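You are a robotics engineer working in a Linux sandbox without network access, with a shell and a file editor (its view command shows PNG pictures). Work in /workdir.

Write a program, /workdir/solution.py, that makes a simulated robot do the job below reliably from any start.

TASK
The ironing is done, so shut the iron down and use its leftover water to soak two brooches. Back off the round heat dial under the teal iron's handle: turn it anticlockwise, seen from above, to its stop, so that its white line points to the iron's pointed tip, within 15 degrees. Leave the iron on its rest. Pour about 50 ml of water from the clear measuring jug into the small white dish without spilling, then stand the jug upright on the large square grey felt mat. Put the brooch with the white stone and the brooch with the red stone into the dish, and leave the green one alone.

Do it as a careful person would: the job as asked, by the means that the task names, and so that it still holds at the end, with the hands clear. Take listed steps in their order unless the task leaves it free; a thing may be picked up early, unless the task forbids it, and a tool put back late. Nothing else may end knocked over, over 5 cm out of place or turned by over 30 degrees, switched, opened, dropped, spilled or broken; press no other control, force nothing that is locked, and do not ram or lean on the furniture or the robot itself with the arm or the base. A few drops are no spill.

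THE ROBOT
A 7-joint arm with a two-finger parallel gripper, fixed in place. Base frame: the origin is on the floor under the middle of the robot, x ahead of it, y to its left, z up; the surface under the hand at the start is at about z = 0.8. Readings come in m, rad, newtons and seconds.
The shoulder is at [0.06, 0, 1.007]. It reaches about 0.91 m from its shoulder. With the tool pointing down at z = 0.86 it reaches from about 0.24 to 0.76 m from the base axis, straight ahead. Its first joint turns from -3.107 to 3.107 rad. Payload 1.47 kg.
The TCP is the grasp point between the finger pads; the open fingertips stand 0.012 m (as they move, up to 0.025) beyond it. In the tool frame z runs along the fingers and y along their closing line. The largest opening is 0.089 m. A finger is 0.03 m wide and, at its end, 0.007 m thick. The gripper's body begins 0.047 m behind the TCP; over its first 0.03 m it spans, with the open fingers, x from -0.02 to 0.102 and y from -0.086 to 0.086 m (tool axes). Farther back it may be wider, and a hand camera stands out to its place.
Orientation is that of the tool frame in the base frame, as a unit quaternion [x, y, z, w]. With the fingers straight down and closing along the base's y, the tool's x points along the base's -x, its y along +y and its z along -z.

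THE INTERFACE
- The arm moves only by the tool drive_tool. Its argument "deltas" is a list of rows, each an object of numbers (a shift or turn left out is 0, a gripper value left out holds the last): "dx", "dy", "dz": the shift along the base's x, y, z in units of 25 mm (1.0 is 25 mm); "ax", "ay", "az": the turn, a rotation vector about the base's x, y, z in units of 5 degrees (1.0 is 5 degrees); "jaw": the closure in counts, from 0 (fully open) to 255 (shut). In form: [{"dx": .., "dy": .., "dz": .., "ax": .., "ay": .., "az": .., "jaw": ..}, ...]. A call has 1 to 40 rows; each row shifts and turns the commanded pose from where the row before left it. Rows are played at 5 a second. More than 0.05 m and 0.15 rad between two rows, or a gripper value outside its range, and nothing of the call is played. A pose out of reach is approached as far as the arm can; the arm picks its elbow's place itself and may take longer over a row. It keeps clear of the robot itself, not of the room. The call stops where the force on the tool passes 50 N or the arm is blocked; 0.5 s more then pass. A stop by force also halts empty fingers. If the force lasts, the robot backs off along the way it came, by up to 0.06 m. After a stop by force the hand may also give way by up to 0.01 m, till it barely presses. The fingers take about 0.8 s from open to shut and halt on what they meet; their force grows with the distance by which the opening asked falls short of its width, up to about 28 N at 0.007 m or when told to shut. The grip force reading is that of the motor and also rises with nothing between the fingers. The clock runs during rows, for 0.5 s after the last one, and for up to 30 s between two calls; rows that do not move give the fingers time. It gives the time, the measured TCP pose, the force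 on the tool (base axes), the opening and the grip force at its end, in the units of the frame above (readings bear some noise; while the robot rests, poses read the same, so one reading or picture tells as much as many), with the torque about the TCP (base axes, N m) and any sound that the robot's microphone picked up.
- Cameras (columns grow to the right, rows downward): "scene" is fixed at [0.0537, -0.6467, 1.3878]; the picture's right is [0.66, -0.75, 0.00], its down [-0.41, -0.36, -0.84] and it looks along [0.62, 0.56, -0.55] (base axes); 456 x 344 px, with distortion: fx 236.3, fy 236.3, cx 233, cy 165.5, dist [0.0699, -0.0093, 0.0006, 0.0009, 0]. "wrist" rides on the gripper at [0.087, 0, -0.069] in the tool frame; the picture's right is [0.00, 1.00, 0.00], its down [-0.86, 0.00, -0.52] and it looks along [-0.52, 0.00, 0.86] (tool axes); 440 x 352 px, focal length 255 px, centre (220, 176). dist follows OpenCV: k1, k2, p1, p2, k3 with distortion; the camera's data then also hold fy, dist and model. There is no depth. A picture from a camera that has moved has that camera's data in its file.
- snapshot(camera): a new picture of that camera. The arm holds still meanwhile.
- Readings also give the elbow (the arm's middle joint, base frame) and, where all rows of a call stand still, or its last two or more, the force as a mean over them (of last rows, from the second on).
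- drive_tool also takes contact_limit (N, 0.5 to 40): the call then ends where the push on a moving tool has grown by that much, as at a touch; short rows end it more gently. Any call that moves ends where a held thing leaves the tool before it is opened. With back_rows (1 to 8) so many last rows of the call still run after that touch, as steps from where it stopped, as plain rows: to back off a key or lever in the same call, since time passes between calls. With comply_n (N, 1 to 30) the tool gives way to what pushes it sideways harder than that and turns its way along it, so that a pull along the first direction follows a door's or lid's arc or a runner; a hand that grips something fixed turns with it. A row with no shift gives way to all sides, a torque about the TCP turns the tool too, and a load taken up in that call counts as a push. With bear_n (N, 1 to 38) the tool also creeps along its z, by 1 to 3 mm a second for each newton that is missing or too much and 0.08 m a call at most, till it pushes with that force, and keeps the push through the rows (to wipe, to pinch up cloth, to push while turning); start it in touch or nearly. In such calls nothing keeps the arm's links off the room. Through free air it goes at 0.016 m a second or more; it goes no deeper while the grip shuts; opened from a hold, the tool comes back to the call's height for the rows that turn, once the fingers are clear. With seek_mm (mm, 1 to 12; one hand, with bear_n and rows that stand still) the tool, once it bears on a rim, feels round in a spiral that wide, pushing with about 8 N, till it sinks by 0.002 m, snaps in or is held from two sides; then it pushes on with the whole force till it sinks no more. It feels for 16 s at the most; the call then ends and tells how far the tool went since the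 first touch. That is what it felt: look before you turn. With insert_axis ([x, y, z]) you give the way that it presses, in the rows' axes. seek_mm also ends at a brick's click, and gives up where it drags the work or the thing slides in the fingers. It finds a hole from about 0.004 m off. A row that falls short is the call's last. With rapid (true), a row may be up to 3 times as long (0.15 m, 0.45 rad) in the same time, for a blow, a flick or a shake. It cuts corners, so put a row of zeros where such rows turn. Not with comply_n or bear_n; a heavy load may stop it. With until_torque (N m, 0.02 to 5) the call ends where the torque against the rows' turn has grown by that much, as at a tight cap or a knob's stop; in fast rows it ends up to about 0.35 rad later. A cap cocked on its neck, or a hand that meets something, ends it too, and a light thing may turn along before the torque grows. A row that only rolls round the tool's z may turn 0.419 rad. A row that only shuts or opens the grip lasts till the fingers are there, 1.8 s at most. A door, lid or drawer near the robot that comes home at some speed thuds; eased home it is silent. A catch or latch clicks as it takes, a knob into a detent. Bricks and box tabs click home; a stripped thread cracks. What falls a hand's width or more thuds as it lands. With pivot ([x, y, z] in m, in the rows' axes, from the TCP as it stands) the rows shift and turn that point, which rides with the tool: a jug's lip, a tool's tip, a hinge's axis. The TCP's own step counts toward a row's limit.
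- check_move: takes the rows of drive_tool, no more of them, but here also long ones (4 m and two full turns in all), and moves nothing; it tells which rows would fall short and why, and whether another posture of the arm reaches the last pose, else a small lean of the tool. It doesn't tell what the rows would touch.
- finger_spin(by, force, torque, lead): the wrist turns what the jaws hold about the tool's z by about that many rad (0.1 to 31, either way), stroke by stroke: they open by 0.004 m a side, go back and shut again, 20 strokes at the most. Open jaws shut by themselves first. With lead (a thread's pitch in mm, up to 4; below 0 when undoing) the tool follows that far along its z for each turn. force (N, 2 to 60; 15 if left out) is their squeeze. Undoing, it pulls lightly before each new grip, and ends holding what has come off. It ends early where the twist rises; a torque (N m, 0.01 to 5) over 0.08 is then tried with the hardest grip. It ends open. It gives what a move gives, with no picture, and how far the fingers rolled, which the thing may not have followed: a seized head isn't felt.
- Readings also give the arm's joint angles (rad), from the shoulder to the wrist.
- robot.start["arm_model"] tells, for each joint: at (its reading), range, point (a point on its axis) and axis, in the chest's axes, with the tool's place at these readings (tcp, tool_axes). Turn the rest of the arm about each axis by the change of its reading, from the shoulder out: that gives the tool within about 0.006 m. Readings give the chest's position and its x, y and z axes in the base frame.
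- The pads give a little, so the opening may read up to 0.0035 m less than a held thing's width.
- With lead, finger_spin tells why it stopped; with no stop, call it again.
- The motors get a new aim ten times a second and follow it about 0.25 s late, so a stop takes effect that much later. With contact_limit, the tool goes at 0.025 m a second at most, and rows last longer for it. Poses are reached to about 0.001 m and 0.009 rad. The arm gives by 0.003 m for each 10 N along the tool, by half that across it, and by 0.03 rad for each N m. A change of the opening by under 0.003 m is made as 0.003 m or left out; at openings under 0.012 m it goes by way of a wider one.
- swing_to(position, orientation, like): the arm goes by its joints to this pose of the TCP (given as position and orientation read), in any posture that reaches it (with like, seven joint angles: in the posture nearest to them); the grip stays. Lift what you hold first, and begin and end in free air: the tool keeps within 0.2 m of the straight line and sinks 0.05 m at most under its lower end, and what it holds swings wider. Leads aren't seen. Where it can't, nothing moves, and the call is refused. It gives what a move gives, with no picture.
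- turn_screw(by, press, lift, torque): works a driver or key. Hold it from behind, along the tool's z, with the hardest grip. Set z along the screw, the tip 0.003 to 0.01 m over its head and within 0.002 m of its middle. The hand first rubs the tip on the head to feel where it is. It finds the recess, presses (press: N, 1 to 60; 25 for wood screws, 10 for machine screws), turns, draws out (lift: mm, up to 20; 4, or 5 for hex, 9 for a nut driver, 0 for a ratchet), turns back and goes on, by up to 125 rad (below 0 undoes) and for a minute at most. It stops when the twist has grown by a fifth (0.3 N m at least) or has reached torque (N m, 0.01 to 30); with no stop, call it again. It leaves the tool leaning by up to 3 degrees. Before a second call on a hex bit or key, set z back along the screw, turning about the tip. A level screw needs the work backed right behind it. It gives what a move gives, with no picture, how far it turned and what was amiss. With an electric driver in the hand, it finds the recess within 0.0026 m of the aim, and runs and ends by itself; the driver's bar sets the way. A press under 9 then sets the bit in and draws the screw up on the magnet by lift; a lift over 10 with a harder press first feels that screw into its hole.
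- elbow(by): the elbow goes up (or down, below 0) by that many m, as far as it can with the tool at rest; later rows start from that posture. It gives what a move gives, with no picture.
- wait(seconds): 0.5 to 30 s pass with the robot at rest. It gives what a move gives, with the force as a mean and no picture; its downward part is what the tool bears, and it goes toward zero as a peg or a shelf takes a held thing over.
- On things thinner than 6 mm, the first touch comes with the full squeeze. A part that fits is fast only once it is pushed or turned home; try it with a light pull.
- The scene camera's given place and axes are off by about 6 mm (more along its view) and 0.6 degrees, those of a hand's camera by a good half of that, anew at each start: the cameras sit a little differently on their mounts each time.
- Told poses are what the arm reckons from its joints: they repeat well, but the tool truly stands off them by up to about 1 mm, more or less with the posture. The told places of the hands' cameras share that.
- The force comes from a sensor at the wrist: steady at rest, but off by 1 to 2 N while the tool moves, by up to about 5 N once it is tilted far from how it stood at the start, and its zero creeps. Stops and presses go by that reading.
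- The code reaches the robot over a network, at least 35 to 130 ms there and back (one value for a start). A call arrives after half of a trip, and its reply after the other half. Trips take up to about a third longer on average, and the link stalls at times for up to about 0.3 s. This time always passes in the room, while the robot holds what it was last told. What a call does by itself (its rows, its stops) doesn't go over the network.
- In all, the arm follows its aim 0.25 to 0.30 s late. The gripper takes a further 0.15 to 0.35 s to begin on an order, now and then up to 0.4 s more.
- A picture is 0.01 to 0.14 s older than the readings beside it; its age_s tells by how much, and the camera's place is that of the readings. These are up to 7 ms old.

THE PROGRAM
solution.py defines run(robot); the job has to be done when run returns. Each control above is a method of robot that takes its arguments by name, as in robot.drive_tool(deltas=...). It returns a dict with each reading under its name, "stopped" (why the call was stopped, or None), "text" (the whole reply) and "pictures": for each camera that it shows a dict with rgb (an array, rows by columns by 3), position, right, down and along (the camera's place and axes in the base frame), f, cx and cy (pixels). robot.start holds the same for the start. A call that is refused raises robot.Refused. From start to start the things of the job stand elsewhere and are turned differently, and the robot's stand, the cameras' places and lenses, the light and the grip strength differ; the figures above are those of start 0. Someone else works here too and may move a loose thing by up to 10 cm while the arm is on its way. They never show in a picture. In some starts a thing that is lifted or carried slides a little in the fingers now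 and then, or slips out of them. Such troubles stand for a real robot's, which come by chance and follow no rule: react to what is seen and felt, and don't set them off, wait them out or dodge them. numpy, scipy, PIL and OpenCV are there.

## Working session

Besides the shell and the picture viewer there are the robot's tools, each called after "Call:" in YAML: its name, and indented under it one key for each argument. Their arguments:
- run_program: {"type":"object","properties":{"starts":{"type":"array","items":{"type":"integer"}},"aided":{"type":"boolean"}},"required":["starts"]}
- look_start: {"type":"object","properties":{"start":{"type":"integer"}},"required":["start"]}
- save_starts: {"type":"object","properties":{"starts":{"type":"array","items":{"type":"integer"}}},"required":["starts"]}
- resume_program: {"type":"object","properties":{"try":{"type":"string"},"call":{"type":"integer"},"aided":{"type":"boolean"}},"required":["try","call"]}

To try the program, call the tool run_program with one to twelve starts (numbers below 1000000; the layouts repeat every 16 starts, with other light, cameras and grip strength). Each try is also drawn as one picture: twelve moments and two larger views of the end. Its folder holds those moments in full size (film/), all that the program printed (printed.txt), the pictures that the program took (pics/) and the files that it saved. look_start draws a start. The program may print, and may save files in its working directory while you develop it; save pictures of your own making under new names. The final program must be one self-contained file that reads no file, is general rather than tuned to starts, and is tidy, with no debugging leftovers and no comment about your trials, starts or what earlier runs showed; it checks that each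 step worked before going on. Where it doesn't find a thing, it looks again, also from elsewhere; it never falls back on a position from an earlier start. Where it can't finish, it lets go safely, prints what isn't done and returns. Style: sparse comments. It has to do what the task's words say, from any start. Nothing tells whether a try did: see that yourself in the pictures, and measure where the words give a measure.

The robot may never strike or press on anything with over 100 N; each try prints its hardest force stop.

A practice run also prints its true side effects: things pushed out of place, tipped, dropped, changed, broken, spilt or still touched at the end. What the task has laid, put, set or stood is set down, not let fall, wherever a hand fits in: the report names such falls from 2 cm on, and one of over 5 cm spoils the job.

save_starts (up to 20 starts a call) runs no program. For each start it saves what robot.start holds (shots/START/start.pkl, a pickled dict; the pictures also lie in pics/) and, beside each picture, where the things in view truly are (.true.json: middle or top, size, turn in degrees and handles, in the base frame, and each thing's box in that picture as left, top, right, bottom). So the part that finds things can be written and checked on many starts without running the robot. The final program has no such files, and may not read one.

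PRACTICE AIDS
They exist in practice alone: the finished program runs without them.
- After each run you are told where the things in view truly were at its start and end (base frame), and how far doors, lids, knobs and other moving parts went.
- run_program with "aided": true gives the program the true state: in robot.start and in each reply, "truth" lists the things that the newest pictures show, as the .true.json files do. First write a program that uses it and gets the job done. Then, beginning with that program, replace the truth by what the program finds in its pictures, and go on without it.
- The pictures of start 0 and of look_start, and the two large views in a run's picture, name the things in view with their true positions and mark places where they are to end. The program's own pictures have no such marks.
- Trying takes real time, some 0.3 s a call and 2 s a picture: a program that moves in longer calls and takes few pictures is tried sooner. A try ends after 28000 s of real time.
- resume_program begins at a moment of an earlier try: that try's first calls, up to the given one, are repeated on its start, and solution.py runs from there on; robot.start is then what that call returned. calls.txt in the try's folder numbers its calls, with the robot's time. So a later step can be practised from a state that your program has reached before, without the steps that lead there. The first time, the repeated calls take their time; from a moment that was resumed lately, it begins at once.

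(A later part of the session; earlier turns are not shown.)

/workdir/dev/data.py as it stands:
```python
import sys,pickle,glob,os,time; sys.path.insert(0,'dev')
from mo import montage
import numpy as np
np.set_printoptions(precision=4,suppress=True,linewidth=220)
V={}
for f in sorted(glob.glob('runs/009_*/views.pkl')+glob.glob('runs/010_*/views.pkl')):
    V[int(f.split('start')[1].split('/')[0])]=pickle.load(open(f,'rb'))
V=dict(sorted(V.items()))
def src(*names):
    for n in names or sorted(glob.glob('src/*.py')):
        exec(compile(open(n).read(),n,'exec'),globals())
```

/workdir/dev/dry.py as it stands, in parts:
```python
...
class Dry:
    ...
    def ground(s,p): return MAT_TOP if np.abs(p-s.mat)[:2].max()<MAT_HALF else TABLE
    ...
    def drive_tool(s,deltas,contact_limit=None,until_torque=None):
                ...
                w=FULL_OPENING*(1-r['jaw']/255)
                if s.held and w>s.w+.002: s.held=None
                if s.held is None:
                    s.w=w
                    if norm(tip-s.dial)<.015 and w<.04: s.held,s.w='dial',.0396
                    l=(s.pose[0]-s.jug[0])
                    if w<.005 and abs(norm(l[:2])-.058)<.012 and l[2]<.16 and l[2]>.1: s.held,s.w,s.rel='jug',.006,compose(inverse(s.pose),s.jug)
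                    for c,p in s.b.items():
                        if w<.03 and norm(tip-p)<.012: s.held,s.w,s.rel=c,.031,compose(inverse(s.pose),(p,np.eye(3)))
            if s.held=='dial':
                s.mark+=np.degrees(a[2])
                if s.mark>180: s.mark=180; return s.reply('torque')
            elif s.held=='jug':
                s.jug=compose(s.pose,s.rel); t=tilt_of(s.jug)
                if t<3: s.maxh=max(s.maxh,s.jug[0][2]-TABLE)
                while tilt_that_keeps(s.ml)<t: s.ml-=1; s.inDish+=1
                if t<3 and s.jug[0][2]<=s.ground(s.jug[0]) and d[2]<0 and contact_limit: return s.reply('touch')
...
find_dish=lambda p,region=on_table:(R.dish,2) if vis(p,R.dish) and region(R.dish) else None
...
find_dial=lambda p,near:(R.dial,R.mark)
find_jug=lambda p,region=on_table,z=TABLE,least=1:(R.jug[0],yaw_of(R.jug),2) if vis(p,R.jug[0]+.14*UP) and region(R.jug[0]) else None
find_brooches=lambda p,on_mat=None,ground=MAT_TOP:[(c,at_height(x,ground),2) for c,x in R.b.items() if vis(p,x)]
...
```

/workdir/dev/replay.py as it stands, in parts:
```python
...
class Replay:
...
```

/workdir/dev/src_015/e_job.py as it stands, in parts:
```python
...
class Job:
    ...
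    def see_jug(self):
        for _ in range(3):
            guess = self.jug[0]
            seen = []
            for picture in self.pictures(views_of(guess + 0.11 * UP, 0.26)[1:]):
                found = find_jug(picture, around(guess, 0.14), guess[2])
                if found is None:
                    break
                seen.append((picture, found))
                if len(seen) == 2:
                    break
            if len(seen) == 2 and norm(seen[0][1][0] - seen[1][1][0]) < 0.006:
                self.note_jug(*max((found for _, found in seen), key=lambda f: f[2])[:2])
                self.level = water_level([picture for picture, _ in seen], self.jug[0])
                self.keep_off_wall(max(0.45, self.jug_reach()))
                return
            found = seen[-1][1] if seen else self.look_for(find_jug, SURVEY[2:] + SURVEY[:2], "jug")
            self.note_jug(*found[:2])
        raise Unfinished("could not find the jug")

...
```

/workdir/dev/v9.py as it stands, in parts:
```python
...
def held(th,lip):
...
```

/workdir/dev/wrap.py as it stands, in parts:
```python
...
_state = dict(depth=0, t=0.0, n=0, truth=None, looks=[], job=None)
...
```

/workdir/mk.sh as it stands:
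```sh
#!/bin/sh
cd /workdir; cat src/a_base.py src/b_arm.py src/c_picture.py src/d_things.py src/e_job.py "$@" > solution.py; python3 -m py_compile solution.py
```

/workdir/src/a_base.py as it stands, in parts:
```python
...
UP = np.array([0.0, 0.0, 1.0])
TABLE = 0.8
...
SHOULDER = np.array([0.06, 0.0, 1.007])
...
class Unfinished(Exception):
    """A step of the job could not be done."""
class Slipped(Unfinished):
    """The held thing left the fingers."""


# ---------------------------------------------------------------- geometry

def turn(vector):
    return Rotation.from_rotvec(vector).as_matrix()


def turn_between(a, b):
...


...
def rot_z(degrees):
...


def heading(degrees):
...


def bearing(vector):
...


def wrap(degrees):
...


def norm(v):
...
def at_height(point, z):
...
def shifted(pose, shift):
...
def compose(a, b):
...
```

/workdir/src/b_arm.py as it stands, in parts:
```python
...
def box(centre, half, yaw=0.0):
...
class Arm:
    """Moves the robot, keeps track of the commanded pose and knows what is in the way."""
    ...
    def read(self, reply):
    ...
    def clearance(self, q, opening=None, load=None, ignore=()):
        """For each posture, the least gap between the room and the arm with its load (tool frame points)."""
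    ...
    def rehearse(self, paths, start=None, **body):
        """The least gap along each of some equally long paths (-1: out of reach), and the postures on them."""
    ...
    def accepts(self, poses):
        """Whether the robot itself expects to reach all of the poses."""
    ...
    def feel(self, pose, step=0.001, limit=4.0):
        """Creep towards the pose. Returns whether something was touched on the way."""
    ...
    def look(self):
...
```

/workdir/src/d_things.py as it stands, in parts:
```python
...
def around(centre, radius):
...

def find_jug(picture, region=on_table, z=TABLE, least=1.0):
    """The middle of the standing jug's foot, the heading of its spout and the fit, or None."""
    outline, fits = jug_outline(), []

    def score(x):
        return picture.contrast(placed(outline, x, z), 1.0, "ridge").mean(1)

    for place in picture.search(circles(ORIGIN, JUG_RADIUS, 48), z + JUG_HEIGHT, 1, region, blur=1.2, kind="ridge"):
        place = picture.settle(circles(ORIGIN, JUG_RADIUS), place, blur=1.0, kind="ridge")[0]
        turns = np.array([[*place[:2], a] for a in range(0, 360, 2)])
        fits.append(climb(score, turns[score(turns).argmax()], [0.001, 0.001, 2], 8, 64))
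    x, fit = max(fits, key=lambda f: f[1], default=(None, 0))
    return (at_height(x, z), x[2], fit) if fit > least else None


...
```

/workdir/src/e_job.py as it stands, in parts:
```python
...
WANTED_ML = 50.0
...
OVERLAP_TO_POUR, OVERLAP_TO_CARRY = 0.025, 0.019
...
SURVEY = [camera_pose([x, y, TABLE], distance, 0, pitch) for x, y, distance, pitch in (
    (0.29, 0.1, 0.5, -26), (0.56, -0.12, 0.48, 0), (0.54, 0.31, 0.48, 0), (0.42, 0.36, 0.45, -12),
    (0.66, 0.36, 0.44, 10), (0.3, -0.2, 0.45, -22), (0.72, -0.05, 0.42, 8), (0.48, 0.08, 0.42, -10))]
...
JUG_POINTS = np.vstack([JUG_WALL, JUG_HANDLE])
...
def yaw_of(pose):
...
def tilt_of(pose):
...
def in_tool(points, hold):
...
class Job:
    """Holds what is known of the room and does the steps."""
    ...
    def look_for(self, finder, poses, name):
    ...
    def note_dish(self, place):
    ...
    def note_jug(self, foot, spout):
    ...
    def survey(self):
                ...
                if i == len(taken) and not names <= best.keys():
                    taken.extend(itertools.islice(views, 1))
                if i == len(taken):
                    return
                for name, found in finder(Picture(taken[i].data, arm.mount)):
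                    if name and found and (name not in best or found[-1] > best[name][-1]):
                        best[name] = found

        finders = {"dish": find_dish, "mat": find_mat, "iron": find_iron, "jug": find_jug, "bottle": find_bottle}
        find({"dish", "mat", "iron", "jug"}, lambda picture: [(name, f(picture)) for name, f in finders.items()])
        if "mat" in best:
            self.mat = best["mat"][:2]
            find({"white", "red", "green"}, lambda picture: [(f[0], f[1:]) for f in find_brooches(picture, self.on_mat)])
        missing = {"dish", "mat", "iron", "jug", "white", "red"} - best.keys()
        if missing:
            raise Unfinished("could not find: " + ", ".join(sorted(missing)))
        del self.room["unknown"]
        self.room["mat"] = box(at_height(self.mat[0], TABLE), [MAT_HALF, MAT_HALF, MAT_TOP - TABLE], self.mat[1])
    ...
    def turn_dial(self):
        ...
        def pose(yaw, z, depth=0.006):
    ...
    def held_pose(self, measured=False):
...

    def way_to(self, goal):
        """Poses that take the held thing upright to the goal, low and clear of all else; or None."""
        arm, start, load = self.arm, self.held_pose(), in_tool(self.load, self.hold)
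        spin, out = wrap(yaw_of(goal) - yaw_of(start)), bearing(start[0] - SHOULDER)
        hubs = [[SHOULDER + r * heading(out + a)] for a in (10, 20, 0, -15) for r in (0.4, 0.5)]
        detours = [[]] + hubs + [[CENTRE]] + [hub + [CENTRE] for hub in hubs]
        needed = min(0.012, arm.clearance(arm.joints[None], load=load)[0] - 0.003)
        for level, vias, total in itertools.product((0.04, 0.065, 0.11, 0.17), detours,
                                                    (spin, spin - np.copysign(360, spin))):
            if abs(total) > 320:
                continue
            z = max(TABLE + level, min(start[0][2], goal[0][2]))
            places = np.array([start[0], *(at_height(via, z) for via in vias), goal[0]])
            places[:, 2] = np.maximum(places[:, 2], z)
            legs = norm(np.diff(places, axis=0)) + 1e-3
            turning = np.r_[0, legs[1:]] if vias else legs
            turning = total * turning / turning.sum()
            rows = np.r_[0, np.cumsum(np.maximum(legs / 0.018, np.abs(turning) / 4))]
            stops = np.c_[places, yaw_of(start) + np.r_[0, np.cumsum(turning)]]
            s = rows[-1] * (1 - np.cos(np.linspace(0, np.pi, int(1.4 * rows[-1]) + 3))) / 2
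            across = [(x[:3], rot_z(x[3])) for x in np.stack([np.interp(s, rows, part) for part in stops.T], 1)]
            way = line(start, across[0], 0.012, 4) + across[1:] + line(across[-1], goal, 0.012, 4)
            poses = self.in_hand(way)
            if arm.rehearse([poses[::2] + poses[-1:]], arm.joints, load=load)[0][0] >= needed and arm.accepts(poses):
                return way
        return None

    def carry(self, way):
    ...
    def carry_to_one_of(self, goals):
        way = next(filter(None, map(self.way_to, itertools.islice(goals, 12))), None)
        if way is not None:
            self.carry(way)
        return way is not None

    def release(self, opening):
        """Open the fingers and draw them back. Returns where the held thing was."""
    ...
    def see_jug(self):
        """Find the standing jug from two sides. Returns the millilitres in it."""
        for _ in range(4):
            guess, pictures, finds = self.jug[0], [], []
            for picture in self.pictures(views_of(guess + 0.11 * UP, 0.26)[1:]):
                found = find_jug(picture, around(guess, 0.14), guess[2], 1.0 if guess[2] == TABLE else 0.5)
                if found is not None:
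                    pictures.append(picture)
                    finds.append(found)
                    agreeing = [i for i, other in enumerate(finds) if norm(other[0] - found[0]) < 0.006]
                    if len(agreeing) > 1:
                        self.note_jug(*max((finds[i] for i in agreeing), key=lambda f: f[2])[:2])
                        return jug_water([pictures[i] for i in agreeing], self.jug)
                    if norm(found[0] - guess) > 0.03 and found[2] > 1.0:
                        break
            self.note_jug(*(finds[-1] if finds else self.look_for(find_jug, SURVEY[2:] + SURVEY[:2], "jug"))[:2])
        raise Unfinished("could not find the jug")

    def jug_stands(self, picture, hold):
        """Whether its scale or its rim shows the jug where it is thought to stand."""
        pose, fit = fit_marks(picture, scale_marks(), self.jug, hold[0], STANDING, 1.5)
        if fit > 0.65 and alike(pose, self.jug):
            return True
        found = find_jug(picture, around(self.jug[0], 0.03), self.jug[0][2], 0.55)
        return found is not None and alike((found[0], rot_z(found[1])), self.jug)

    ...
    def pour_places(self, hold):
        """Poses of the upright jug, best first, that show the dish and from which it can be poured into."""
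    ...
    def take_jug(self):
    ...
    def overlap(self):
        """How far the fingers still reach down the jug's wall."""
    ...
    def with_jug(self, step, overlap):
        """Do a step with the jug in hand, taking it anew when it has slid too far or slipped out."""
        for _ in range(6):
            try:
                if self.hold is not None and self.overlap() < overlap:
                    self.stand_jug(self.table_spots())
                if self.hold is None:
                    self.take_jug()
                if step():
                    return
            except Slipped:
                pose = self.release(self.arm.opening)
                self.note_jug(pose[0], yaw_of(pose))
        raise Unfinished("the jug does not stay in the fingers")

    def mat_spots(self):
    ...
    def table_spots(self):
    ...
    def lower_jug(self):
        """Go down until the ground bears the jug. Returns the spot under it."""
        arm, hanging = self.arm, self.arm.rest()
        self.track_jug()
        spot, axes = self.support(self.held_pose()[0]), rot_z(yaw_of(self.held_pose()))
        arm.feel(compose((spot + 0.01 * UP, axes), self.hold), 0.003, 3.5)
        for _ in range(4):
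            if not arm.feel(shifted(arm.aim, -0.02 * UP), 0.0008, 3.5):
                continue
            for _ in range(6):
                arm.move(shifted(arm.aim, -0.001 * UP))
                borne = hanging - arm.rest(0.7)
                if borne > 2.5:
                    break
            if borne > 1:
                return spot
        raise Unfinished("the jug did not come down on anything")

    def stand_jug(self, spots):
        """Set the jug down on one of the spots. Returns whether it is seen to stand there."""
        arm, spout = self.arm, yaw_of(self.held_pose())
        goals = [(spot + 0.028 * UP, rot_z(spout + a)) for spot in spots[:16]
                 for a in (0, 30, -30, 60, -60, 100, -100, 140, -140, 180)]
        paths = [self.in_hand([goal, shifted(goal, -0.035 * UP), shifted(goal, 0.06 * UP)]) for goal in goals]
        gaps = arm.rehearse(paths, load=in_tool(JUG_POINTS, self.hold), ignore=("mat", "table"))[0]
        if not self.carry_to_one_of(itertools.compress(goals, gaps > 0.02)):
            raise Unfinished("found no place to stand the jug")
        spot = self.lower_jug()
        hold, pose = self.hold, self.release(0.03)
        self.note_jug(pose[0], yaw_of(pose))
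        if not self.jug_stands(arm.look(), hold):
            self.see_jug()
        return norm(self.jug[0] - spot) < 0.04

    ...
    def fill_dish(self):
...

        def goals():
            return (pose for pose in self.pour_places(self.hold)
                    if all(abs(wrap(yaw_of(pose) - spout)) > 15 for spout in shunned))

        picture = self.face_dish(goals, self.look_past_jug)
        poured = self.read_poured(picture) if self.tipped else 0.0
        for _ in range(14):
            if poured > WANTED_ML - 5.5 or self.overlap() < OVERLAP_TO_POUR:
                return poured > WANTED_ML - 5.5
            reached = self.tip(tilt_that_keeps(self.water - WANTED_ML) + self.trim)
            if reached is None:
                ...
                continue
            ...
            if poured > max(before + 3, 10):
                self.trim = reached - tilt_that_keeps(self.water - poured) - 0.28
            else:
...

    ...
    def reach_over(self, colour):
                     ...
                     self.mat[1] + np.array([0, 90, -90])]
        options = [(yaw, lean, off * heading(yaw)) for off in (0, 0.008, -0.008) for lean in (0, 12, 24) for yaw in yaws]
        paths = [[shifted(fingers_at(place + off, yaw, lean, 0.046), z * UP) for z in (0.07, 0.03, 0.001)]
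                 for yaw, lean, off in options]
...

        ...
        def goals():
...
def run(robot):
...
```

View /workdir/out/a.png

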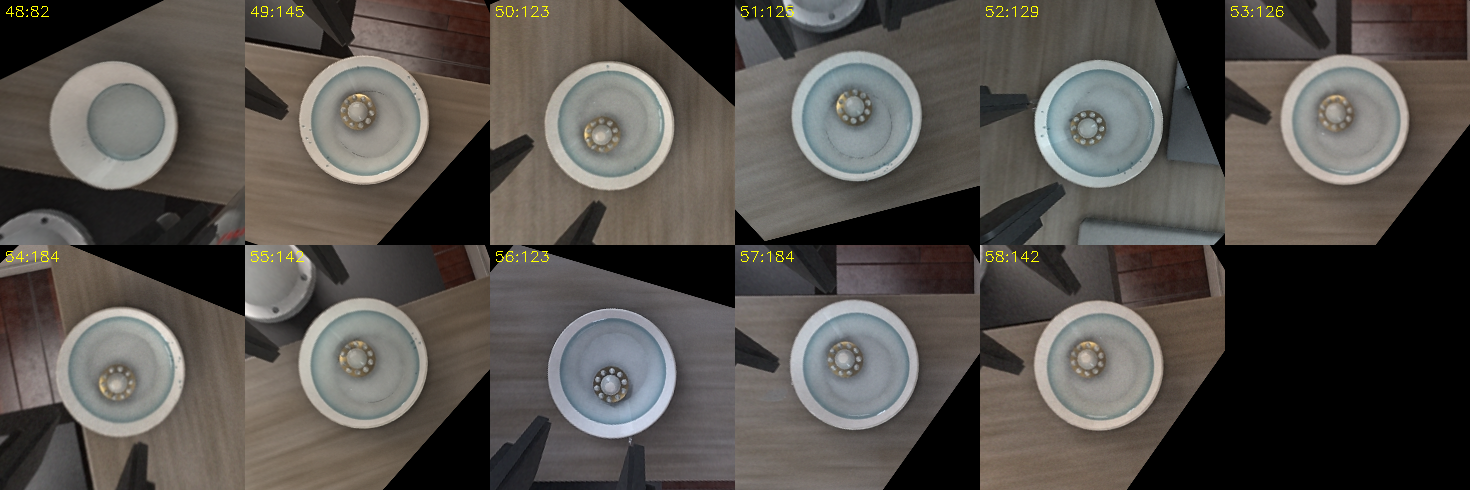

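```bash
cd /workdir; python3 - <<'EOF'
import re
def sub(f,a,b):
    s=open(f).read(); assert s.count(a)==1,(f,a,s.count(a)); open(f,'w').write(s.replace(a,b))
E='src/e_job.py'; D='src/d_things.py'
sub(D,"def find_jug(picture, region=on_table, z=TABLE, least=1.0):","def find_jug(picture, region=on_table, z=TABLE):")
sub(D,"""    return (at_height(x, z), x[2], fit) if fit > least else None
""","""    return (at_height(x, z), x[2], fit) if fit > 0.5 else None


def same_jug(a, b):
    return norm(a[0] - b[0]) < 0.007 and abs(wrap(a[1] - b[1])) < 9


def sure_jug_finder():
    \"\"\"A finder that believes a faint sighting of the jug only once a second picture agrees with it.\"\"\"
    earlier = []

    def finder(picture):
        found = find_jug(picture)
        if found is None or found[2] > 1.0 or any(same_jug(found, other) for other in earlier):
            return found
        earlier.append(found)
        return None
    return finder
""")
sub(E,"""        finders = {"dish": find_dish, "mat": find_mat, "iron": find_iron, "jug": find_jug, "bottle": find_bottle}
""","""        finders = dict(dish=find_dish, mat=find_mat, iron=find_iron, jug=sure_jug_finder(), bottle=find_bottle)
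""")
sub(E,"""                found = find_jug(picture, around(guess, 0.14), guess[2], 1.0 if guess[2] == TABLE else 0.5)
""","""                found = find_jug(picture, around(guess, 0.14), guess[2])
""")
sub(E,"""if norm(other[0] - found[0]) < 0.006]""","""if same_jug(found, other)]""")
sub(E,"""            self.note_jug(*(finds[-1] if finds else self.look_for(find_jug, SURVEY[2:] + SURVEY[:2], "jug"))[:2])
""","""            best = max(finds, key=lambda f: f[2], default=None)
            if best is None or best[2] < 0.75:
                best = self.look_for(sure_jug_finder(), SURVEY[2:] + SURVEY[:2], "jug")
            self.note_jug(*best[:2])
""")
sub(E,"""around(self.jug[0], 0.03), self.jug[0][2], 0.55)""","""around(self.jug[0], 0.03), self.jug[0][2])""")
sub(E,"""    def way_to(self, goal):
        \"\"\"Poses that take the held thing upright to the goal, low and clear of all else; or None.\"\"\"""","""    def way_to(self, goal, margin):
        \"\"\"Poses that take the held thing upright to the goal, low and clear of all else; or None.\"\"\"""")
sub(E,"""        needed = min(0.012, arm.clearance(arm.joints[None], load=load)[0] - 0.003)
""","""        at_start = arm.clearance(arm.joints[None], load=load)[0] - 0.01
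""")
sub(E,"""            if arm.rehearse([poses[::2] + poses[-1:]], arm.joints, load=load)[0][0] >= needed and arm.accepts(poses):
                return way
""","""            checked = poses[::2] + poses[-1:]
            gaps, trails = arm.rehearse([checked], arm.joints, load=load)
            needed = np.minimum(margin, [at_start + 0.1 * norm(place - arm.aim[0]) for place, _ in checked])
            if gaps[0] > -1 and all(arm.clearance(trails[0], load=load) >= needed) and arm.accepts(poses):
                return way
""")
sub(E,"""        way = next(filter(None, map(self.way_to, itertools.islice(goals, 12))), None)
        if way is not None:
            self.carry(way)
        return way is not None
""","""        for margin, tried in zip((0.012, 0.004), itertools.tee(itertools.islice(goals, 12))):
            for goal in tried:
                way = self.way_to(goal, margin)
                if way is not None:
                    self.carry(way)
                    return True
        return False
""")
sub(E,"""            if not arm.feel(shifted(arm.aim, -0.02 * UP), 0.0008, 3.5):
                continue""","""            if arm.opening > 0.0015 and not arm.feel(shifted(arm.aim, -0.02 * UP), 0.0008, 3.5):
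                continue""")
sub(E,"""self.water - poured) - 0.28""","""self.water - poured) - 0.15""")
sub(E,"""            if poured > WANTED_ML - 5.5 or self.overlap() < OVERLAP_TO_POUR:
                return poured > WANTED_ML - 5.5""","""            if poured > WANTED_ML - 5 or self.overlap() < OVERLAP_TO_POUR:
                return poured > WANTED_ML - 5""")
EOF
sed -n '/def face_dish/,/def see_jug/p' src/e_job.py
sed -i 's/find_jug=lambda p,region=on_table,z=TABLE,least=1:/find_jug=lambda p,region=on_table,z=TABLE:/' dev/dry.py
cat > dev/x2.py <<'EOF'
exec(open('dev/replay.py').read())
R=Replay('018_start59'); job=Job(R); job.survey(); job.turn_dial(); job.take_jug()
arm=job.arm; arm.accepts=lambda p:True
goal=next(job.pour_places(job.hold)); t=time.time(); w=job.way_to(goal,0.012); print(len(w),time.time()-t,[round(yaw_of(p)) for p in w[::8]])
EOF
python3 dev/x2.py; python3 dev/dry.py "range(0,16)" 2>&1 | grep -v -E "hold|spout"
```

```text
    def face_dish(self, goals, look):
        """Carry the held thing to one of goals(), with the dish in view, wherever that now is."""
        last = self.dish
        guesses = [last + 0.09 * heading(a) for a in range(0, 360, 60)]
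        for _ in range(12):
            picture = look() if self.carry_to_one_of(goals()) else None
            found = picture and find_dish(picture, around(last, 0.16))
            if found:
                shift = norm(found[0] - self.dish)
                self.note_dish(found[0])
                if shift < 0.01:
                    return picture
            elif guesses:
                self.note_dish(guesses.pop())
            else:
                break
        self.note_dish(last)
        raise Unfinished("could not get to the dish")

    # ------------------------------------------------------------ taking and standing the jug

    def see_jug(self):
105 0.10939192771911621 [-106, -106, -106, -106, -106, -137, -171, 153, 119, 88, 62, 43, 32, 30]
start 0
   mark 180 dish 49 jug [-0.15   -0.09   -0.0014] b [0.015, 0.015, 0.514] maxh 0.045 calls 122 rows 1012 3s
start 1
   mark 180 dish 49 jug [-0.15   -0.09   -0.0014] b [0.015, 0.015, 0.681] maxh 0.045 calls 112 rows 917 4s
start 2
   mark 180 dish 49 jug [-0.15   -0.09   -0.0014] b [0.015, 0.015, 0.606] maxh 0.045 calls 112 rows 939 3s
start 3
   mark 180 dish 49 jug [-0.15   -0.09   -0.0014] b [0.015, 0.015, 0.496] maxh 0.045 calls 112 rows 898 3s
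start 4
   mark 180 dish 49 jug [-0.15   -0.09   -0.0014] b [0.015, 0.015, 0.506] maxh 0.045 calls 112 rows 901 3s
start 5
   mark 180 dish 49 jug [-0.15   -0.09   -0.0014] b [0.015, 0.015, 0.69] maxh 0.045 calls 113 rows 918 4s
start 6
   mark 180 dish 49 jug [-0.15   -0.09   -0.0014] b [0.015, 0.015, 0.689] maxh 0.045 calls 114 rows 907 4s
start 7
   mark 180 dish 49 jug [-0.15   -0.09   -0.0014] b [0.015, 0.015, 0.572] maxh 0.045 calls 121 rows 944 3s
start 8
   mark 180 dish 49 jug [-0.15   -0.12   -0.0014] b [0.015, 0.015, 0.442] maxh 0.045 calls 113 rows 927 3s
start 9
   mark 180 dish 49 jug [-0.15   -0.09   -0.0014] b [0.015, 0.015, 0.648] maxh 0.045 calls 122 rows 981 3s
start 10
   mark 180 dish 49 jug [-0.15   -0.09   -0.0014] b [0.015, 0.015, 0.625] maxh 0.045 calls 112 rows 902 3s
start 11
   mark 180 dish 49 jug [-0.15   -0.09   -0.0014] b [0.015, 0.015, 0.529] maxh 0.045 calls 114 rows 962 3s
start 12
   mark 180 dish 49 jug [-0.15   -0.09   -0.0014] b [0.015, 0.015, 0.608] maxh 0.045 calls 120 rows 956 3s
start 13
   mark 180 dish 49 jug [-0.15   -0.12   -0.0014] b [0.015, 0.015, 0.422] maxh 0.045 calls 111 rows 916 3s
start 14
   mark 180 dish 49 jug [-0.15   -0.09   -0.0014] b [0.015, 0.015, 0.656] maxh 0.045 calls 115 rows 932 3s
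start 15
   mark 180 dish 49 jug [-0.15   -0.09   -0.0014] b [0.015, 0.015, 0.6] maxh 0.045 calls 112 rows 904 3s
```

```bash
cd /workdir; cat > dev/dry2.py <<'EOF'
# dry run with shuffled places, tilted holds and slides
import sys
exec(open('dev/dry.py').read().split("_l=Job.lift_jug")[0])
import io,contextlib,multiprocessing as mp
class Dry2(Dry):
    def __init__(s,n,seed):
        super().__init__(n); s.rng=r=np.random.default_rng(seed); s.ml=int(r.uniform(250,420)); s.note=''
        iron=box(at_height(s.dial-[.015,0,0],.8),[.15,.07,.2]); bottle=at_height(s.dial+[.155,.22,0],.8); wall=s.dial[1]+.33
        mat=box(at_height(s.mat,.8),[.265,.265,.012])
        def shift(): return heading(r.uniform(0,360))*r.uniform(.04,.1)
        s.moves={}
        if r.random()<.5:
            for _ in range(99):
                f=s.jug[0]+shift(); pts=f+JUG_POINTS@s.jug[1].T
                if iron(pts).min()>.015 and pts[:,1].max()<wall-.01 and norm((pts-bottle)[:,:2]).min()>.06 and norm((pts-s.dish)[:,:2]).min()>.07 and norm((f-SHOULDER)[:2])<.8:
                    s.moves['jug']=f; break
        if r.random()<.4:
            for _ in range(99):
                d=s.dish+shift(); g=at_height(d,.805)
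                if iron(g)>.07 and mat(g)>.06 and d[0]>.25 and norm((d-s.moves.get('jug',s.jug[0]))[:2])>.17 and norm((d-s.jug[0])[:2])>.17: s.moves['dish']=d; break
        for c in('red','white'):
            if r.random()<.4:
                for _ in range(99):
                    b=s.b[c]+shift(); g=at_height(b,.805)
                    if iron(g)>.03 and abs(mat(at_height(b,.8))+.012)+1>0 and (np.abs(b-s.mat)[:2].max()<.25 or np.abs(b-s.mat)[:2].max()>.285) and norm((b-s.moves.get('dish',s.dish))[:2])>.09:
                        s.moves[c]=at_height(b,s.ground(b)); break
        s.note=' '.join(f"{k}{np.round(v[:2],2)}" for k,v in s.moves.items())
    def swing_to(s,position,orientation,like):
        for k in list(s.moves):
            here=s.jug[0] if k=='jug' else s.dish if k=='dish' else s.b[k]
            if s.mark>=180 and (k=='dish' or norm((np.array(position)-here)[:2])<.08) and (k in('jug','dish') or s.inDish>0):
                v=s.moves.pop(k)
                if k=='jug': s.jug=(v,s.jug[1])
                elif k=='dish': s.dish=v
                else: s.b[k]=v
        return super().swing_to(position,orientation,like)
    def drive_tool(s,deltas,**k):
        was=s.held=='jug' and s.jug[0][2]<s.ground(s.jug[0])+.002
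        out=super().drive_tool(deltas,**k)
        if s.held=='jug' and s.jug[0][2]>s.ground(s.jug[0])+.015 and tilt_of(s.jug)<5:
            if was or s.rng.random()<.15:
                s.rel=compose((np.zeros(3),turn(np.radians(s.rng.normal(size=3)*1.2))),compose(s.rel,(-s.rng.uniform(0,.006 if was else .012)*UP,np.eye(3)))); s.jug=compose(s.pose,s.rel)
        return out
def one(a):
    global R
    n,seed=a; R=Dry2(n,seed); t=time.time(); f=io.StringIO()
    with contextlib.redirect_stdout(f):
        try: run(R)
        except Exception: print(traceback.format_exc()[-500:])
    ok=R.mark>=180 and 44<R.inDish<60 and np.abs(R.jug[0]-R.mat)[:2].max()<.2 and all(norm((R.b[c]-R.dish)[:2])<.03 for c in('red','white'))
    return f"{'ok ' if ok and not f.getvalue() else 'BAD'} {n} {seed} {R.note} dish {R.inDish} maxh {R.maxh:.3f} calls {R.calls} {time.time()-t:.0f}s {f.getvalue()[:600]}"
if __name__=='__main__':
    with mp.Pool(2) as p:
        for s in p.imap(one,eval(sys.argv[1])): print(s,flush=True)
EOF
OMP_NUM_THREADS=1 timeout 560 python3 dev/dry2.py "[(k%16,k) for k in range(128)]" > out/dry2.txt 2>&1; grep -c "^ok" out/dry2.txt; grep -v "^ok" out/dry2.txt | cut -c1-300; awk '/^ok/{for(i=1;i<=NF;i++) if($i=="maxh" && $(i+1)>0.06) print}' out/dry2.txt
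```

```text
110
BAD 9 9 jug[0.63 0.49] dish[0.32 0.21] white[0.65 0.03] dish 0 maxh 0.025 calls 52 82s Stopped: could not get to the dish. Not done: pour 50 ml; stand the jug on the mat; soak the white brooch; soak the red brooch; clear the hand
The hand could not be cleared: found no place to stand the jug

BAD 1 17 jug[0.52 0.48] dish[0.32 0.33] white[0.78 0.1 ] dish 48 maxh 0.045 calls 173 4s Stopped: could not put the white brooch into the dish. Not done: soak the white brooch; soak the red brooch; clear the hand

BAD 6 22 jug[0.55 0.43] white[0.62 0.05] dish 49 maxh 0.065 calls 117 5s    MISS [0.0025] [ 0.5598 -0.278   0.9826] [ 1.5234 -1.0369 -1.4788  1.6515 -0.9927  1.4433 -2.9043] [ 0.1616  0.0493 -0.9856]
   MISS [0.0035] [ 0.558  -0.2786  0.9935] [ 1.5232 -1.0331 -1.4585  1.6343 -0.9871  1.4693 -2.9043] [ 0.1616  0.0493 -0.9856]
   MISS [0.0043] [ 0.5562 -0.2791  1.0045] [ 1.5244 -1.0311 -1.4374  1.6155 -0.9838  1.497  -2.9043] [ 0.1616  0.0493 -0.9856]
   MISS [0.0048] [ 0.5545 -0.2796  1.0145] [ 1.527  -1.0311 -1.417   1.5968 -0.9832  1.5242 -2.9043] [ 0.1616  0.0493 -0.9856]
   MISS [0.005] [ 0.5532 -0.28    1.0228] [ 1.5306 -1.0331 -1.3989  1.5803 -0.9853  1.5485 -
BAD 11 27 jug[0.59 0.46] white[0.75 0.05] dish 0 maxh 0.025 calls 52 108s Stopped: could not get to the dish. Not done: pour 50 ml; stand the jug on the mat; soak the white brooch; soak the red brooch; clear the hand
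The hand could not be cleared: found no place to stand the jug

BAD 9 41 dish[0.32 0.22] red[0.46 0.18] dish 48 maxh 0.045 calls 187 5s Stopped: could not put the red brooch into the dish. Not done: soak the red brooch; clear the hand

BAD 15 47 red[ 0.61 -0.  ] white[ 0.76 -0.07] dish 49 maxh 0.045 calls 171 4s Stopped: could not put the white brooch into the dish. Not done: soak the white brooch; soak the red brooch; clear the hand

BAD 6 54 dish[0.32 0.37] dish 0 maxh 0.042 calls 68 4s Stopped: could not get to the dish. Not done: pour 50 ml; stand the jug on the mat; soak the white brooch; soak the red brooch; clear the hand

BAD 12 60 jug[0.7  0.45] dish 0 maxh 0.025 calls 51 71s Stopped: could not get to the dish. Not done: pour 50 ml; stand the jug on the mat; soak the white brooch; soak the red brooch; clear the hand
The hand could not be cleared: found no place to stand the jug

BAD 0 64 dish[ 0.35 -0.07] white[0.78 0.05] dish 48 maxh 0.045 calls 175 5s Stopped: could not put the white brooch into the dish. Not done: soak the white brooch; soak the red brooch; clear the hand

BAD 6 70 dish[0.34 0.28] white[0.77 0.08] dish 49 maxh 0.045 calls 173 4s Stopped: could not put the white brooch into the dish. Not done: soak the white brooch; soak the red brooch; clear the hand

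BAD 8 72 jug[0.47 0.5 ] red[0.48 0.07] white[0.78 0.05] dish 48 maxh 0.045 calls 173 4s Stopped: could not put the white brooch into the dish. Not done: soak the white brooch; soak the red brooch; clear the hand

BAD 9 73 jug[0.7  0.44] white[0.72 0.13] dish 0 maxh 0.025 calls 52 80s Stopped: could not get to the dish. Not done: pour 50 ml; stand the jug on the mat; soak the white brooch; soak the red brooch; clear the hand
The hand could not be cleared: found no place to stand the jug

BAD 14 94 red[0.46 0.02] white[0.78 0.03] dish 48 maxh 0.045 calls 172 4s Stopped: could not put the white brooch into the dish. Not done: soak the white brooch; soak the red brooch; clear the hand

BAD 1 97 jug[0.48 0.49] dish[0.26 0.28] red[0.47 0.19] dish 48 maxh 0.045 calls 187 6s Stopped: could not put the red brooch into the dish. Not done: soak the red brooch; clear the hand

BAD 5 117 jug[0.55 0.43] red[0.57 0.13] dish 49 maxh 0.045 calls 187 6s Stopped: could not put the red brooch into the dish. Not done: soak the red brooch; clear the hand

BAD 6 118 dish[0.27 0.37] red[0.47 0.01] dish 0 maxh 0.042 calls 66 3s Stopped: could not get to the dish. Not done: pour 50 ml; stand the jug on the mat; soak the white brooch; soak the red brooch; clear the hand

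BAD 13 125 jug[0.61 0.46] dish[ 0.34 -0.14] white[ 0.65 -0.01] dish 48 maxh 0.045 calls 115 3s    MISS [0.0025] [ 0.264  -0.1776  0.9812] [ 1.2196 -0.0535 -1.6344  2.1013 -0.3226  1.8888  0.5448] [-0.7702  0.0466 -0.6361]
   MISS [0.0052] [ 0.2628 -0.1776  0.9819] [ 1.2506  0.2121 -1.7549  2.1284 -0.1976  1.8085  0.3337] [-0.7613  0.0466 -0.6468]

BAD 15 127 jug[0.48 0.44] white[0.81 0.02] dish 49 maxh 0.045 calls 172 4s Stopped: could not put the white brooch into the dish. Not done: soak the white brooch; soak the red brooch; clear the hand

ok  6 38 jug[0.58 0.43] dish[0.33 0.33] white[0.62 0.07] dish 49 maxh 0.065 calls 120 5s 
ok  0 80 jug[0.69 0.49] red[0.54 0.01] dish 49 maxh 0.065 calls 144 5s 
ok  6 86 jug[0.58 0.47] red[0.59 0.08] dish 49 maxh 0.065 calls 119 4s 
ok  7 103 jug[0.5  0.42] dish[0.25 0.04] white[0.73 0.11] dish 48 maxh 0.066 calls 118 4s 
```

```bash
cd /workdir; cat > dev/dry3.py <<'EOF'
exec(open('dev/dry2.py').read().split("if __name__=='__main__':")[0])
def tr(name):
    f=getattr(Job,name)
    def g(self,*a):
        r=f(self,*a); print(name,[x for x in a if isinstance(x,(str,float))],'=',r if not isinstance(r,list) else len(r),'opening',round(self.arm.opening,4)); return r
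    setattr(Job,name,g)
for n in 'take_brooch reach_over spot_brooch seek_brooch dish_shows lay_in_dish'.split(): tr(n)
_feel=Arm.feel
def feel(self,*a):
    r=_feel(self,*a)
    if R.inDish>0: print('  feel',r,self.pose[0])
    return r
Arm.feel=feel
R=Dry2(*eval(sys.argv[1])); print(R.note); run(R)
EOF
for a in 1,17 9,41 15,47 5,117; do python3 dev/dry3.py $a 2>&1 | tail -12 | cut -c1-200; echo; done
```

```text
reach_over ['white'] = (np.float64(8.076636118336229), 12, array([0., 0., 0.])) opening 0.046
spot_brooch ['white'] = True opening 0.046
  feel False [0.7867 0.1031 0.8418]
  feel True [0.7867 0.1031 0.8372]
take_brooch ['white'] = False opening 0.046
reach_over ['white'] = (np.float64(8.076636118336229), 12, array([0., 0., 0.])) opening 0.046
spot_brooch ['white'] = True opening 0.046
  feel False [0.7867 0.1031 0.8418]
  feel True [0.7867 0.1031 0.8372]
take_brooch ['white'] = False opening 0.046
Stopped: could not put the white brooch into the dish. Not done: soak the white brooch; soak the red brooch; clear the hand
  feel False [0.7743 0.1014 0.9665]

reach_over ['red'] = (np.float64(83.96188683171447), 12, array([0., 0., 0.])) opening 0.046
spot_brooch ['red'] = True opening 0.046
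  feel False [0.4561 0.1854 0.8298]
  feel True [0.4561 0.1854 0.8252]
take_brooch ['red'] = False opening 0.046
reach_over ['red'] = (np.float64(83.96188683171447), 12, array([0., 0., 0.])) opening 0.046
spot_brooch ['red'] = True opening 0.046
  feel False [0.4561 0.1854 0.8298]
  feel True [0.4561 0.1854 0.8252]
take_brooch ['red'] = False opening 0.046
Stopped: could not put the red brooch into the dish. Not done: soak the red brooch; clear the hand
  feel False [0.4548 0.173  0.9545]

reach_over ['white'] = (np.float64(-5.2865286862270695), 12, array([ 0., -0., -0.])) opening 0.046
spot_brooch ['white'] = True opening 0.046
  feel False [ 0.7742 -0.0661  0.8418]
  feel True [ 0.7742 -0.0661  0.8372]
take_brooch ['white'] = False opening 0.046
reach_over ['white'] = (np.float64(-5.2865286862270695), 12, array([ 0., -0., -0.])) opening 0.046
spot_brooch ['white'] = True opening 0.046
  feel False [ 0.7742 -0.0661  0.8418]
  feel True [ 0.7742 -0.0661  0.8372]
take_brooch ['white'] = False opening 0.046
Stopped: could not put the white brooch into the dish. Not done: soak the white brooch; soak the red brooch; clear the hand
  feel False [ 0.7617 -0.0649  0.9665]

reach_over ['red'] = (np.float64(104.06663244612268), 12, array([-0.,  0.,  0.])) opening 0.046
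spot_brooch ['red'] = True opening 0.046
  feel False [0.5633 0.1363 0.8298]
  feel True [0.5633 0.1363 0.8252]
take_brooch ['red'] = False opening 0.046
reach_over ['red'] = (np.float64(104.06663244612268), 12, array([-0.,  0.,  0.])) opening 0.046
spot_brooch ['red'] = True opening 0.046
  feel False [0.5633 0.1363 0.8298]
  feel True [0.5633 0.1363 0.8252]
take_brooch ['red'] = False opening 0.046
Stopped: could not put the red brooch into the dish. Not done: soak the red brooch; clear the hand
  feel False [0.5664 0.1242 0.9545]
```

```bash
cd /workdir; cat > dev/dry4.py <<'EOF'
exec(open('dev/dry2.py').read().split("if __name__=='__main__':")[0])
R=Dry2(*eval(sys.argv[1])); print(R.note); job=Job(R); job.survey(); job.turn_dial(); job.take_jug()
arm=job.arm; load=in_tool(job.load,job.hold); print('q',arm.joints,'hold',bearing(job.hold[0]),job.hold[1][:,2],'tilt',np.degrees(turn_between(rot_z(yaw_of(job.held_pose())),job.held_pose()[1])))
goal=next(job.pour_places(job.hold)); print(goal[0],yaw_of(goal),job.held_pose()[0],yaw_of(job.held_pose()))
_re=arm.rehearse; k=0
def re(paths,start=None,**b):
    global k
    g,t=_re(paths,start,**b)
    if len(paths)==1 and k<8:
        k+=1
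        c=arm.clearance(t[0],**b); i=c.argmin()
        who=min(arm.room,key=lambda name:arm.clearance(t[0][i:i+1],load=load,ignore=tuple(n for n in arm.room if n!=name))[0])
        print(round(g[0],4),len(paths[0]),t.shape[1],'min',round(c.min(),4),i,who,t[0,-1])
    return g,t
arm.rehearse=re
print(job.way_to(goal,0.012) is not None)
EOF
for a in 9,9 11,27 12,60 9,73; do python3 dev/dry4.py $a 2>&1 | tail -12 | cut -c1-200; echo; done
```

```text
jug[0.63 0.49] dish[0.32 0.21] white[0.65 0.03]
q [ 0.7247  0.8293  0.0001  0.8974 -0.008   1.3632  1.7211] hold -130.00000000000006 [ 0.019   0.0095 -0.9998] tilt [ 1.4338 -1.3163  0.0128]
[0.2494 0.4499 0.842 ] 59.99999999999999 [0.6295 0.4908 0.821 ] -17.210630827967535
-1 19 2 min 0.0221 1 wall [ 0.7273  1.0148 -0.0016  0.501  -0.01    1.6078  1.7209]
-1 54 2 min 0.0221 1 wall [ 0.7273  1.0148 -0.0016  0.501  -0.01    1.6078  1.7209]
-1 32 2 min 0.0221 1 wall [ 0.7273  1.0148 -0.0016  0.501  -0.01    1.6078  1.7209]
-1 68 2 min 0.0221 1 wall [ 0.7273  1.0148 -0.0016  0.501  -0.01    1.6078  1.7209]
-1 29 2 min 0.0221 1 wall [ 0.7273  1.0148 -0.0016  0.501  -0.01    1.6078  1.7209]
-1 65 2 min 0.0221 1 wall [ 0.7273  1.0148 -0.0016  0.501  -0.01    1.6078  1.7209]
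-1 34 2 min 0.0221 1 wall [ 0.7273  1.0148 -0.0016  0.501  -0.01    1.6078  1.7209]
-1 70 2 min 0.0221 1 wall [ 0.7273  1.0148 -0.0016  0.501  -0.01    1.6078  1.7209]
False

jug[0.59 0.46] white[0.75 0.05]
q [ 0.8269  0.8745 -0.0002  0.8332 -0.1211  1.2955 -2.7134] hold -140.0 [-0.0283  0.1532 -0.9878] tilt [ 2.1591 -1.4207 -0.0171]
[0.3773 0.2673 0.842 ] 29.999999999999996 [0.5926 0.4629 0.8219] -105.4464765051445
-1 28 2 min 0.0117 1 wall [ 0.8379  1.0983 -0.0194  0.3747 -0.1056  1.5727 -2.744 ]
-1 44 2 min 0.0117 1 wall [ 0.8379  1.0983 -0.0194  0.3747 -0.1056  1.5727 -2.744 ]
-1 41 2 min 0.0117 1 wall [ 0.8379  1.0983 -0.0194  0.3747 -0.1056  1.5727 -2.744 ]
-1 56 2 min 0.0117 1 wall [ 0.8379  1.0983 -0.0194  0.3747 -0.1056  1.5727 -2.744 ]
-1 37 2 min 0.0117 1 wall [ 0.8379  1.0983 -0.0194  0.3747 -0.1056  1.5727 -2.744 ]
-1 53 2 min 0.0117 1 wall [ 0.8379  1.0983 -0.0194  0.3747 -0.1056  1.5727 -2.744 ]
-1 42 2 min 0.0117 1 wall [ 0.8379  1.0983 -0.0194  0.3747 -0.1056  1.5727 -2.744 ]
-1 58 2 min 0.0117 1 wall [ 0.8379  1.0983 -0.0194  0.3747 -0.1056  1.5727 -2.744 ]
False

jug[0.7  0.45]
q [ 0.6576  0.8661 -0.003   0.8711 -0.3121  1.2247  1.2339] hold -139.9999999999999 [ 0.2318 -0.2566 -0.9383] tilt [ 2.1846 -0.9091  0.0244]
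[0.2536 0.3673 0.842 ] 70.0 [0.7058 0.45   0.8234] 21.63395030691153
-1 22 2 min 0.0002 1 bottle [ 0.6796  1.0677 -0.0189  0.4532 -0.3032  1.4697  1.1705]
-1 59 2 min 0.0002 1 bottle [ 0.6796  1.0677 -0.0189  0.4532 -0.3032  1.4697  1.1705]
-1 29 2 min 0.0002 1 bottle [ 0.6796  1.0677 -0.0189  0.4532 -0.3032  1.4697  1.1705]
-1 75 2 min 0.0002 1 bottle [ 0.6796  1.0677 -0.0189  0.4532 -0.3032  1.4697  1.1705]
-1 25 2 min 0.0002 1 bottle [ 0.6796  1.0677 -0.0189  0.4532 -0.3032  1.4697  1.1705]
-1 71 2 min 0.0002 1 bottle [ 0.6796  1.0677 -0.0189  0.4532 -0.3032  1.4697  1.1705]
-1 30 2 min 0.0002 1 bottle [ 0.6796  1.0677 -0.0189  0.4532 -0.3032  1.4697  1.1705]
-1 76 2 min 0.0002 1 bottle [ 0.6796  1.0677 -0.0189  0.4532 -0.3032  1.4697  1.1705]
False

jug[0.7  0.44] white[0.72 0.13]
q [ 0.6876  0.9328 -0.0002  0.7939 -0.0314  1.0634 -0.0618] hold 150.00000000000009 [ 0.185   0.2557 -0.9489] tilt [ 0.763  -1.6825  0.0148]
[0.396 0.316 0.842] 89.99999999999999 [0.7039 0.4448 0.821 ] -18.312495932431954
-1 23 2 min 0.0132 0 wall [ 0.6836  1.0996  0.0025  0.4265 -0.0218  1.2944 -0.0714]
-1 49 2 min 0.0132 0 wall [ 0.6836  1.0996  0.0025  0.4265 -0.0218  1.2944 -0.0714]
-1 39 2 min 0.0132 0 wall [ 0.6836  1.0996  0.0025  0.4265 -0.0218  1.2944 -0.0714]
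-1 64 2 min 0.0132 0 wall [ 0.6836  1.0996  0.0025  0.4265 -0.0218  1.2944 -0.0714]
-1 35 2 min 0.0132 0 wall [ 0.6836  1.0996  0.0025  0.4265 -0.0218  1.2944 -0.0714]
-1 60 2 min 0.0132 0 wall [ 0.6836  1.0996  0.0025  0.4265 -0.0218  1.2944 -0.0714]
-1 40 2 min 0.0132 0 wall [ 0.6836  1.0996  0.0025  0.4265 -0.0218  1.2944 -0.0714]
-1 65 2 min 0.0132 0 wall [ 0.6836  1.0996  0.0025  0.4265 -0.0218  1.2944 -0.0714]
False
```

```bash
cd /workdir; python3 - <<'EOF'
def sub(f,a,b):
    s=open(f).read(); assert s.count(a)==1,(f,a,s.count(a)); open(f,'w').write(s.replace(a,b))
E='src/e_job.py'; A='src/a_base.py'
sub(A,'''    """The held thing left the fingers."""
''','''    """The held thing left the fingers."""


class Awkward(Unfinished):
    """The held thing cannot be brought where it should go as it is held."""
''')
sub(E,"""            across = [(x[:3], rot_z(x[3])) for x in np.stack([np.interp(s, rows, part) for part in stops.T], 1)]
""","""            across = [(x[:3], rot_z(x[3]) @ turn(askew * (1 - done))) for x, done in
                      zip(np.stack([np.interp(s, rows, part) for part in stops.T], 1), s / s[-1])]
""")
sub(E,"""        hubs = [[SHOULDER""","""        askew = turn_between(np.eye(3), rot_z(-yaw_of(start)) @ start[1])
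        hubs = [[SHOULDER""")
sub(E,"""            picture = look() if self.carry_to_one_of(goals()) else None
            found = picture and find_dish(picture, around(last, 0.16))
            if found:
                shift = norm(found[0] - self.dish)
                self.note_dish(found[0])
                if shift < 0.01:
                    return picture
""","""            picture = look() if self.carry_to_one_of(goals()) else None
            if picture is None and self.dish is last:
                raise Awkward("could not get to the dish")
            found = picture and find_dish(picture, around(last, 0.16))
            if found:
                last, shift = found[0], norm(found[0] - self.dish)
                self.note_dish(last)
                if shift < 0.01:
                    return picture
""")
sub(E,"""        self.note_dish(last)
        raise Unfinished("could not get to the dish")
""","""        self.note_dish(last)
        raise Unfinished("could not find the dish")
""")
sub(E,"""        \"\"\"Do a step with the jug in hand, taking it anew when it has slid too far or slipped out.\"\"\"
        for _ in range(6):
            try:
                if self.hold is not None and self.overlap() < overlap:
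                    self.stand_jug(self.table_spots())
                if self.hold is None:
                    self.take_jug()
                if step():
                    return
            except Slipped:
                pose = self.release(self.arm.opening)
                self.note_jug(pose[0], yaw_of(pose))
        raise Unfinished("the jug does not stay in the fingers")
""","""        \"\"\"Do a step with the jug in hand, taking it anew when it has slid, slipped out or is held awkwardly.\"\"\"
        awkward = False
        for _ in range(6):
            try:
                if self.hold is not None and (awkward or self.overlap() < overlap):
                    self.stand_jug(self.table_spots())
                if self.hold is None:
                    awkward = False
                    self.take_jug()
                if step():
                    return
            except Awkward:
                awkward = True
            except Slipped:
                pose = self.release(self.arm.opening)
                self.note_jug(pose[0], yaw_of(pose))
        raise Unfinished("found no lasting hold on the jug")
""")
sub(E,"""            raise Unfinished("found no place to stand the jug")""","""            raise Awkward("found no place to stand the jug")""")
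sub(E,"""        options = [(yaw, lean, off * heading(yaw)) for off in (0, 0.008, -0.008) for lean in (0, 12, 24) for yaw in yaws]
""","""        options = [(yaw, lean, off * heading(yaw)) for yaw in yaws
                   for lean, off in ((0, 0), (0, 0.008), (0, -0.008), (12, -0.007), (24, -0.006))]
        options.sort(key=lambda o: (o[1], norm(o[2]) > 0))
""")
sub('dev/dry.py',"if w<.03 and norm(tip-p)<.012:","if w<.03 and (np.abs((p-tip)@s.pose[1])<[.012,.008,.008]).all():")
EOF
OMP_NUM_THREADS=1 timeout 570 python3 dev/dry2.py "[(k%16,k) for k in range(200)]" > out/dry2.txt 2>&1; grep -c "^ok" out/dry2.txt; grep -v "^ok" out/dry2.txt | cut -c1-300; awk '/^ok/{for(i=1;i<=NF;i++) if($i=="maxh" && $(i+1)>0.07) print}' out/dry2.txt
```

```text
198
BAD 6 22 jug[0.55 0.43] white[0.62 0.05] dish 49 maxh 0.065 calls 117 5s    MISS [0.0024] [ 0.558  -0.2786  0.9935] [ 1.5245 -1.0416 -1.4521  1.6334 -0.9956  1.4761 -2.9043] [ 0.1616  0.0493 -0.9856]
   MISS [0.0035] [ 0.5562 -0.2791  1.0045] [ 1.5256 -1.0374 -1.4326  1.6149 -0.9901  1.502  -2.9043] [ 0.1616  0.0493 -0.9856]
   MISS [0.0042] [ 0.5545 -0.2796  1.0145] [ 1.528  -1.0357 -1.4134  1.5963 -0.9879  1.5279 -2.9043] [ 0.1616  0.0493 -0.9856]
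   MISS [0.0045] [ 0.5532 -0.28    1.0228] [ 1.5313 -1.0365 -1.3962  1.58   -0.9888  1.5512 -2.9043] [ 0.1616  0.0493 -0.9856]
   MISS [0.0043] [ 0.5523 -0.2803  1.0284] [ 1.5348 -1.0398 -1.3824  1.5681 -0.9926  1.5695 
BAD 13 125 jug[0.61 0.46] dish[ 0.34 -0.14] white[ 0.65 -0.01] dish 48 maxh 0.045 calls 115 3s    MISS [0.0023] [ 0.264  -0.1776  0.9812] [ 1.1052  0.0761 -1.5627  2.1091 -0.2632  1.8527  0.4436] [-0.7702  0.0466 -0.6361]

ok  6 182 jug[0.59 0.41] red[0.47 0.07] dish 49 maxh 0.110 calls 120 8s 
```

```bash
cd /workdir; cat > dev/regrip.py <<'EOF'


# ---- development: exercise the rarer paths on some starts
import os as _os
_start = int(_os.getcwd().rsplit("start", 1)[-1]) if "start" in _os.getcwd() else -1
_overlap, _take, _rehearse = Job.overlap, Job.take_jug, Arm.rehearse


def _fake_overlap(self):
    if _start in (64, 76, 79, 67, 71, 91, 77) and self.tipped and _state.get("takes", 0) < 2:
        return 0.01
    return _overlap(self)


def _count_take(self):
    _state["takes"] = _state.get("takes", 0) + 1
    return _take(self)


def _leaning(self, paths, start=None, **body):
    gaps, trails = _rehearse(self, paths, start, **body)
    want = {70: 12, 73: 24, 77: 12, 78: 24, 68: 12}.get(_start, 0)
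    if body.get("opening") == 0.046:
        gaps[np.array([np.degrees(np.arccos(-p[0][1][2, 2])) < want - 1 for p in paths])] = -1
    return gaps, trails


Job.overlap, Job.take_jug, Arm.rehearse = _fake_overlap, _count_take, _leaning
EOF
./mk.sh dev/wrap.py dev/regrip.py
```

```text
(no output)
```

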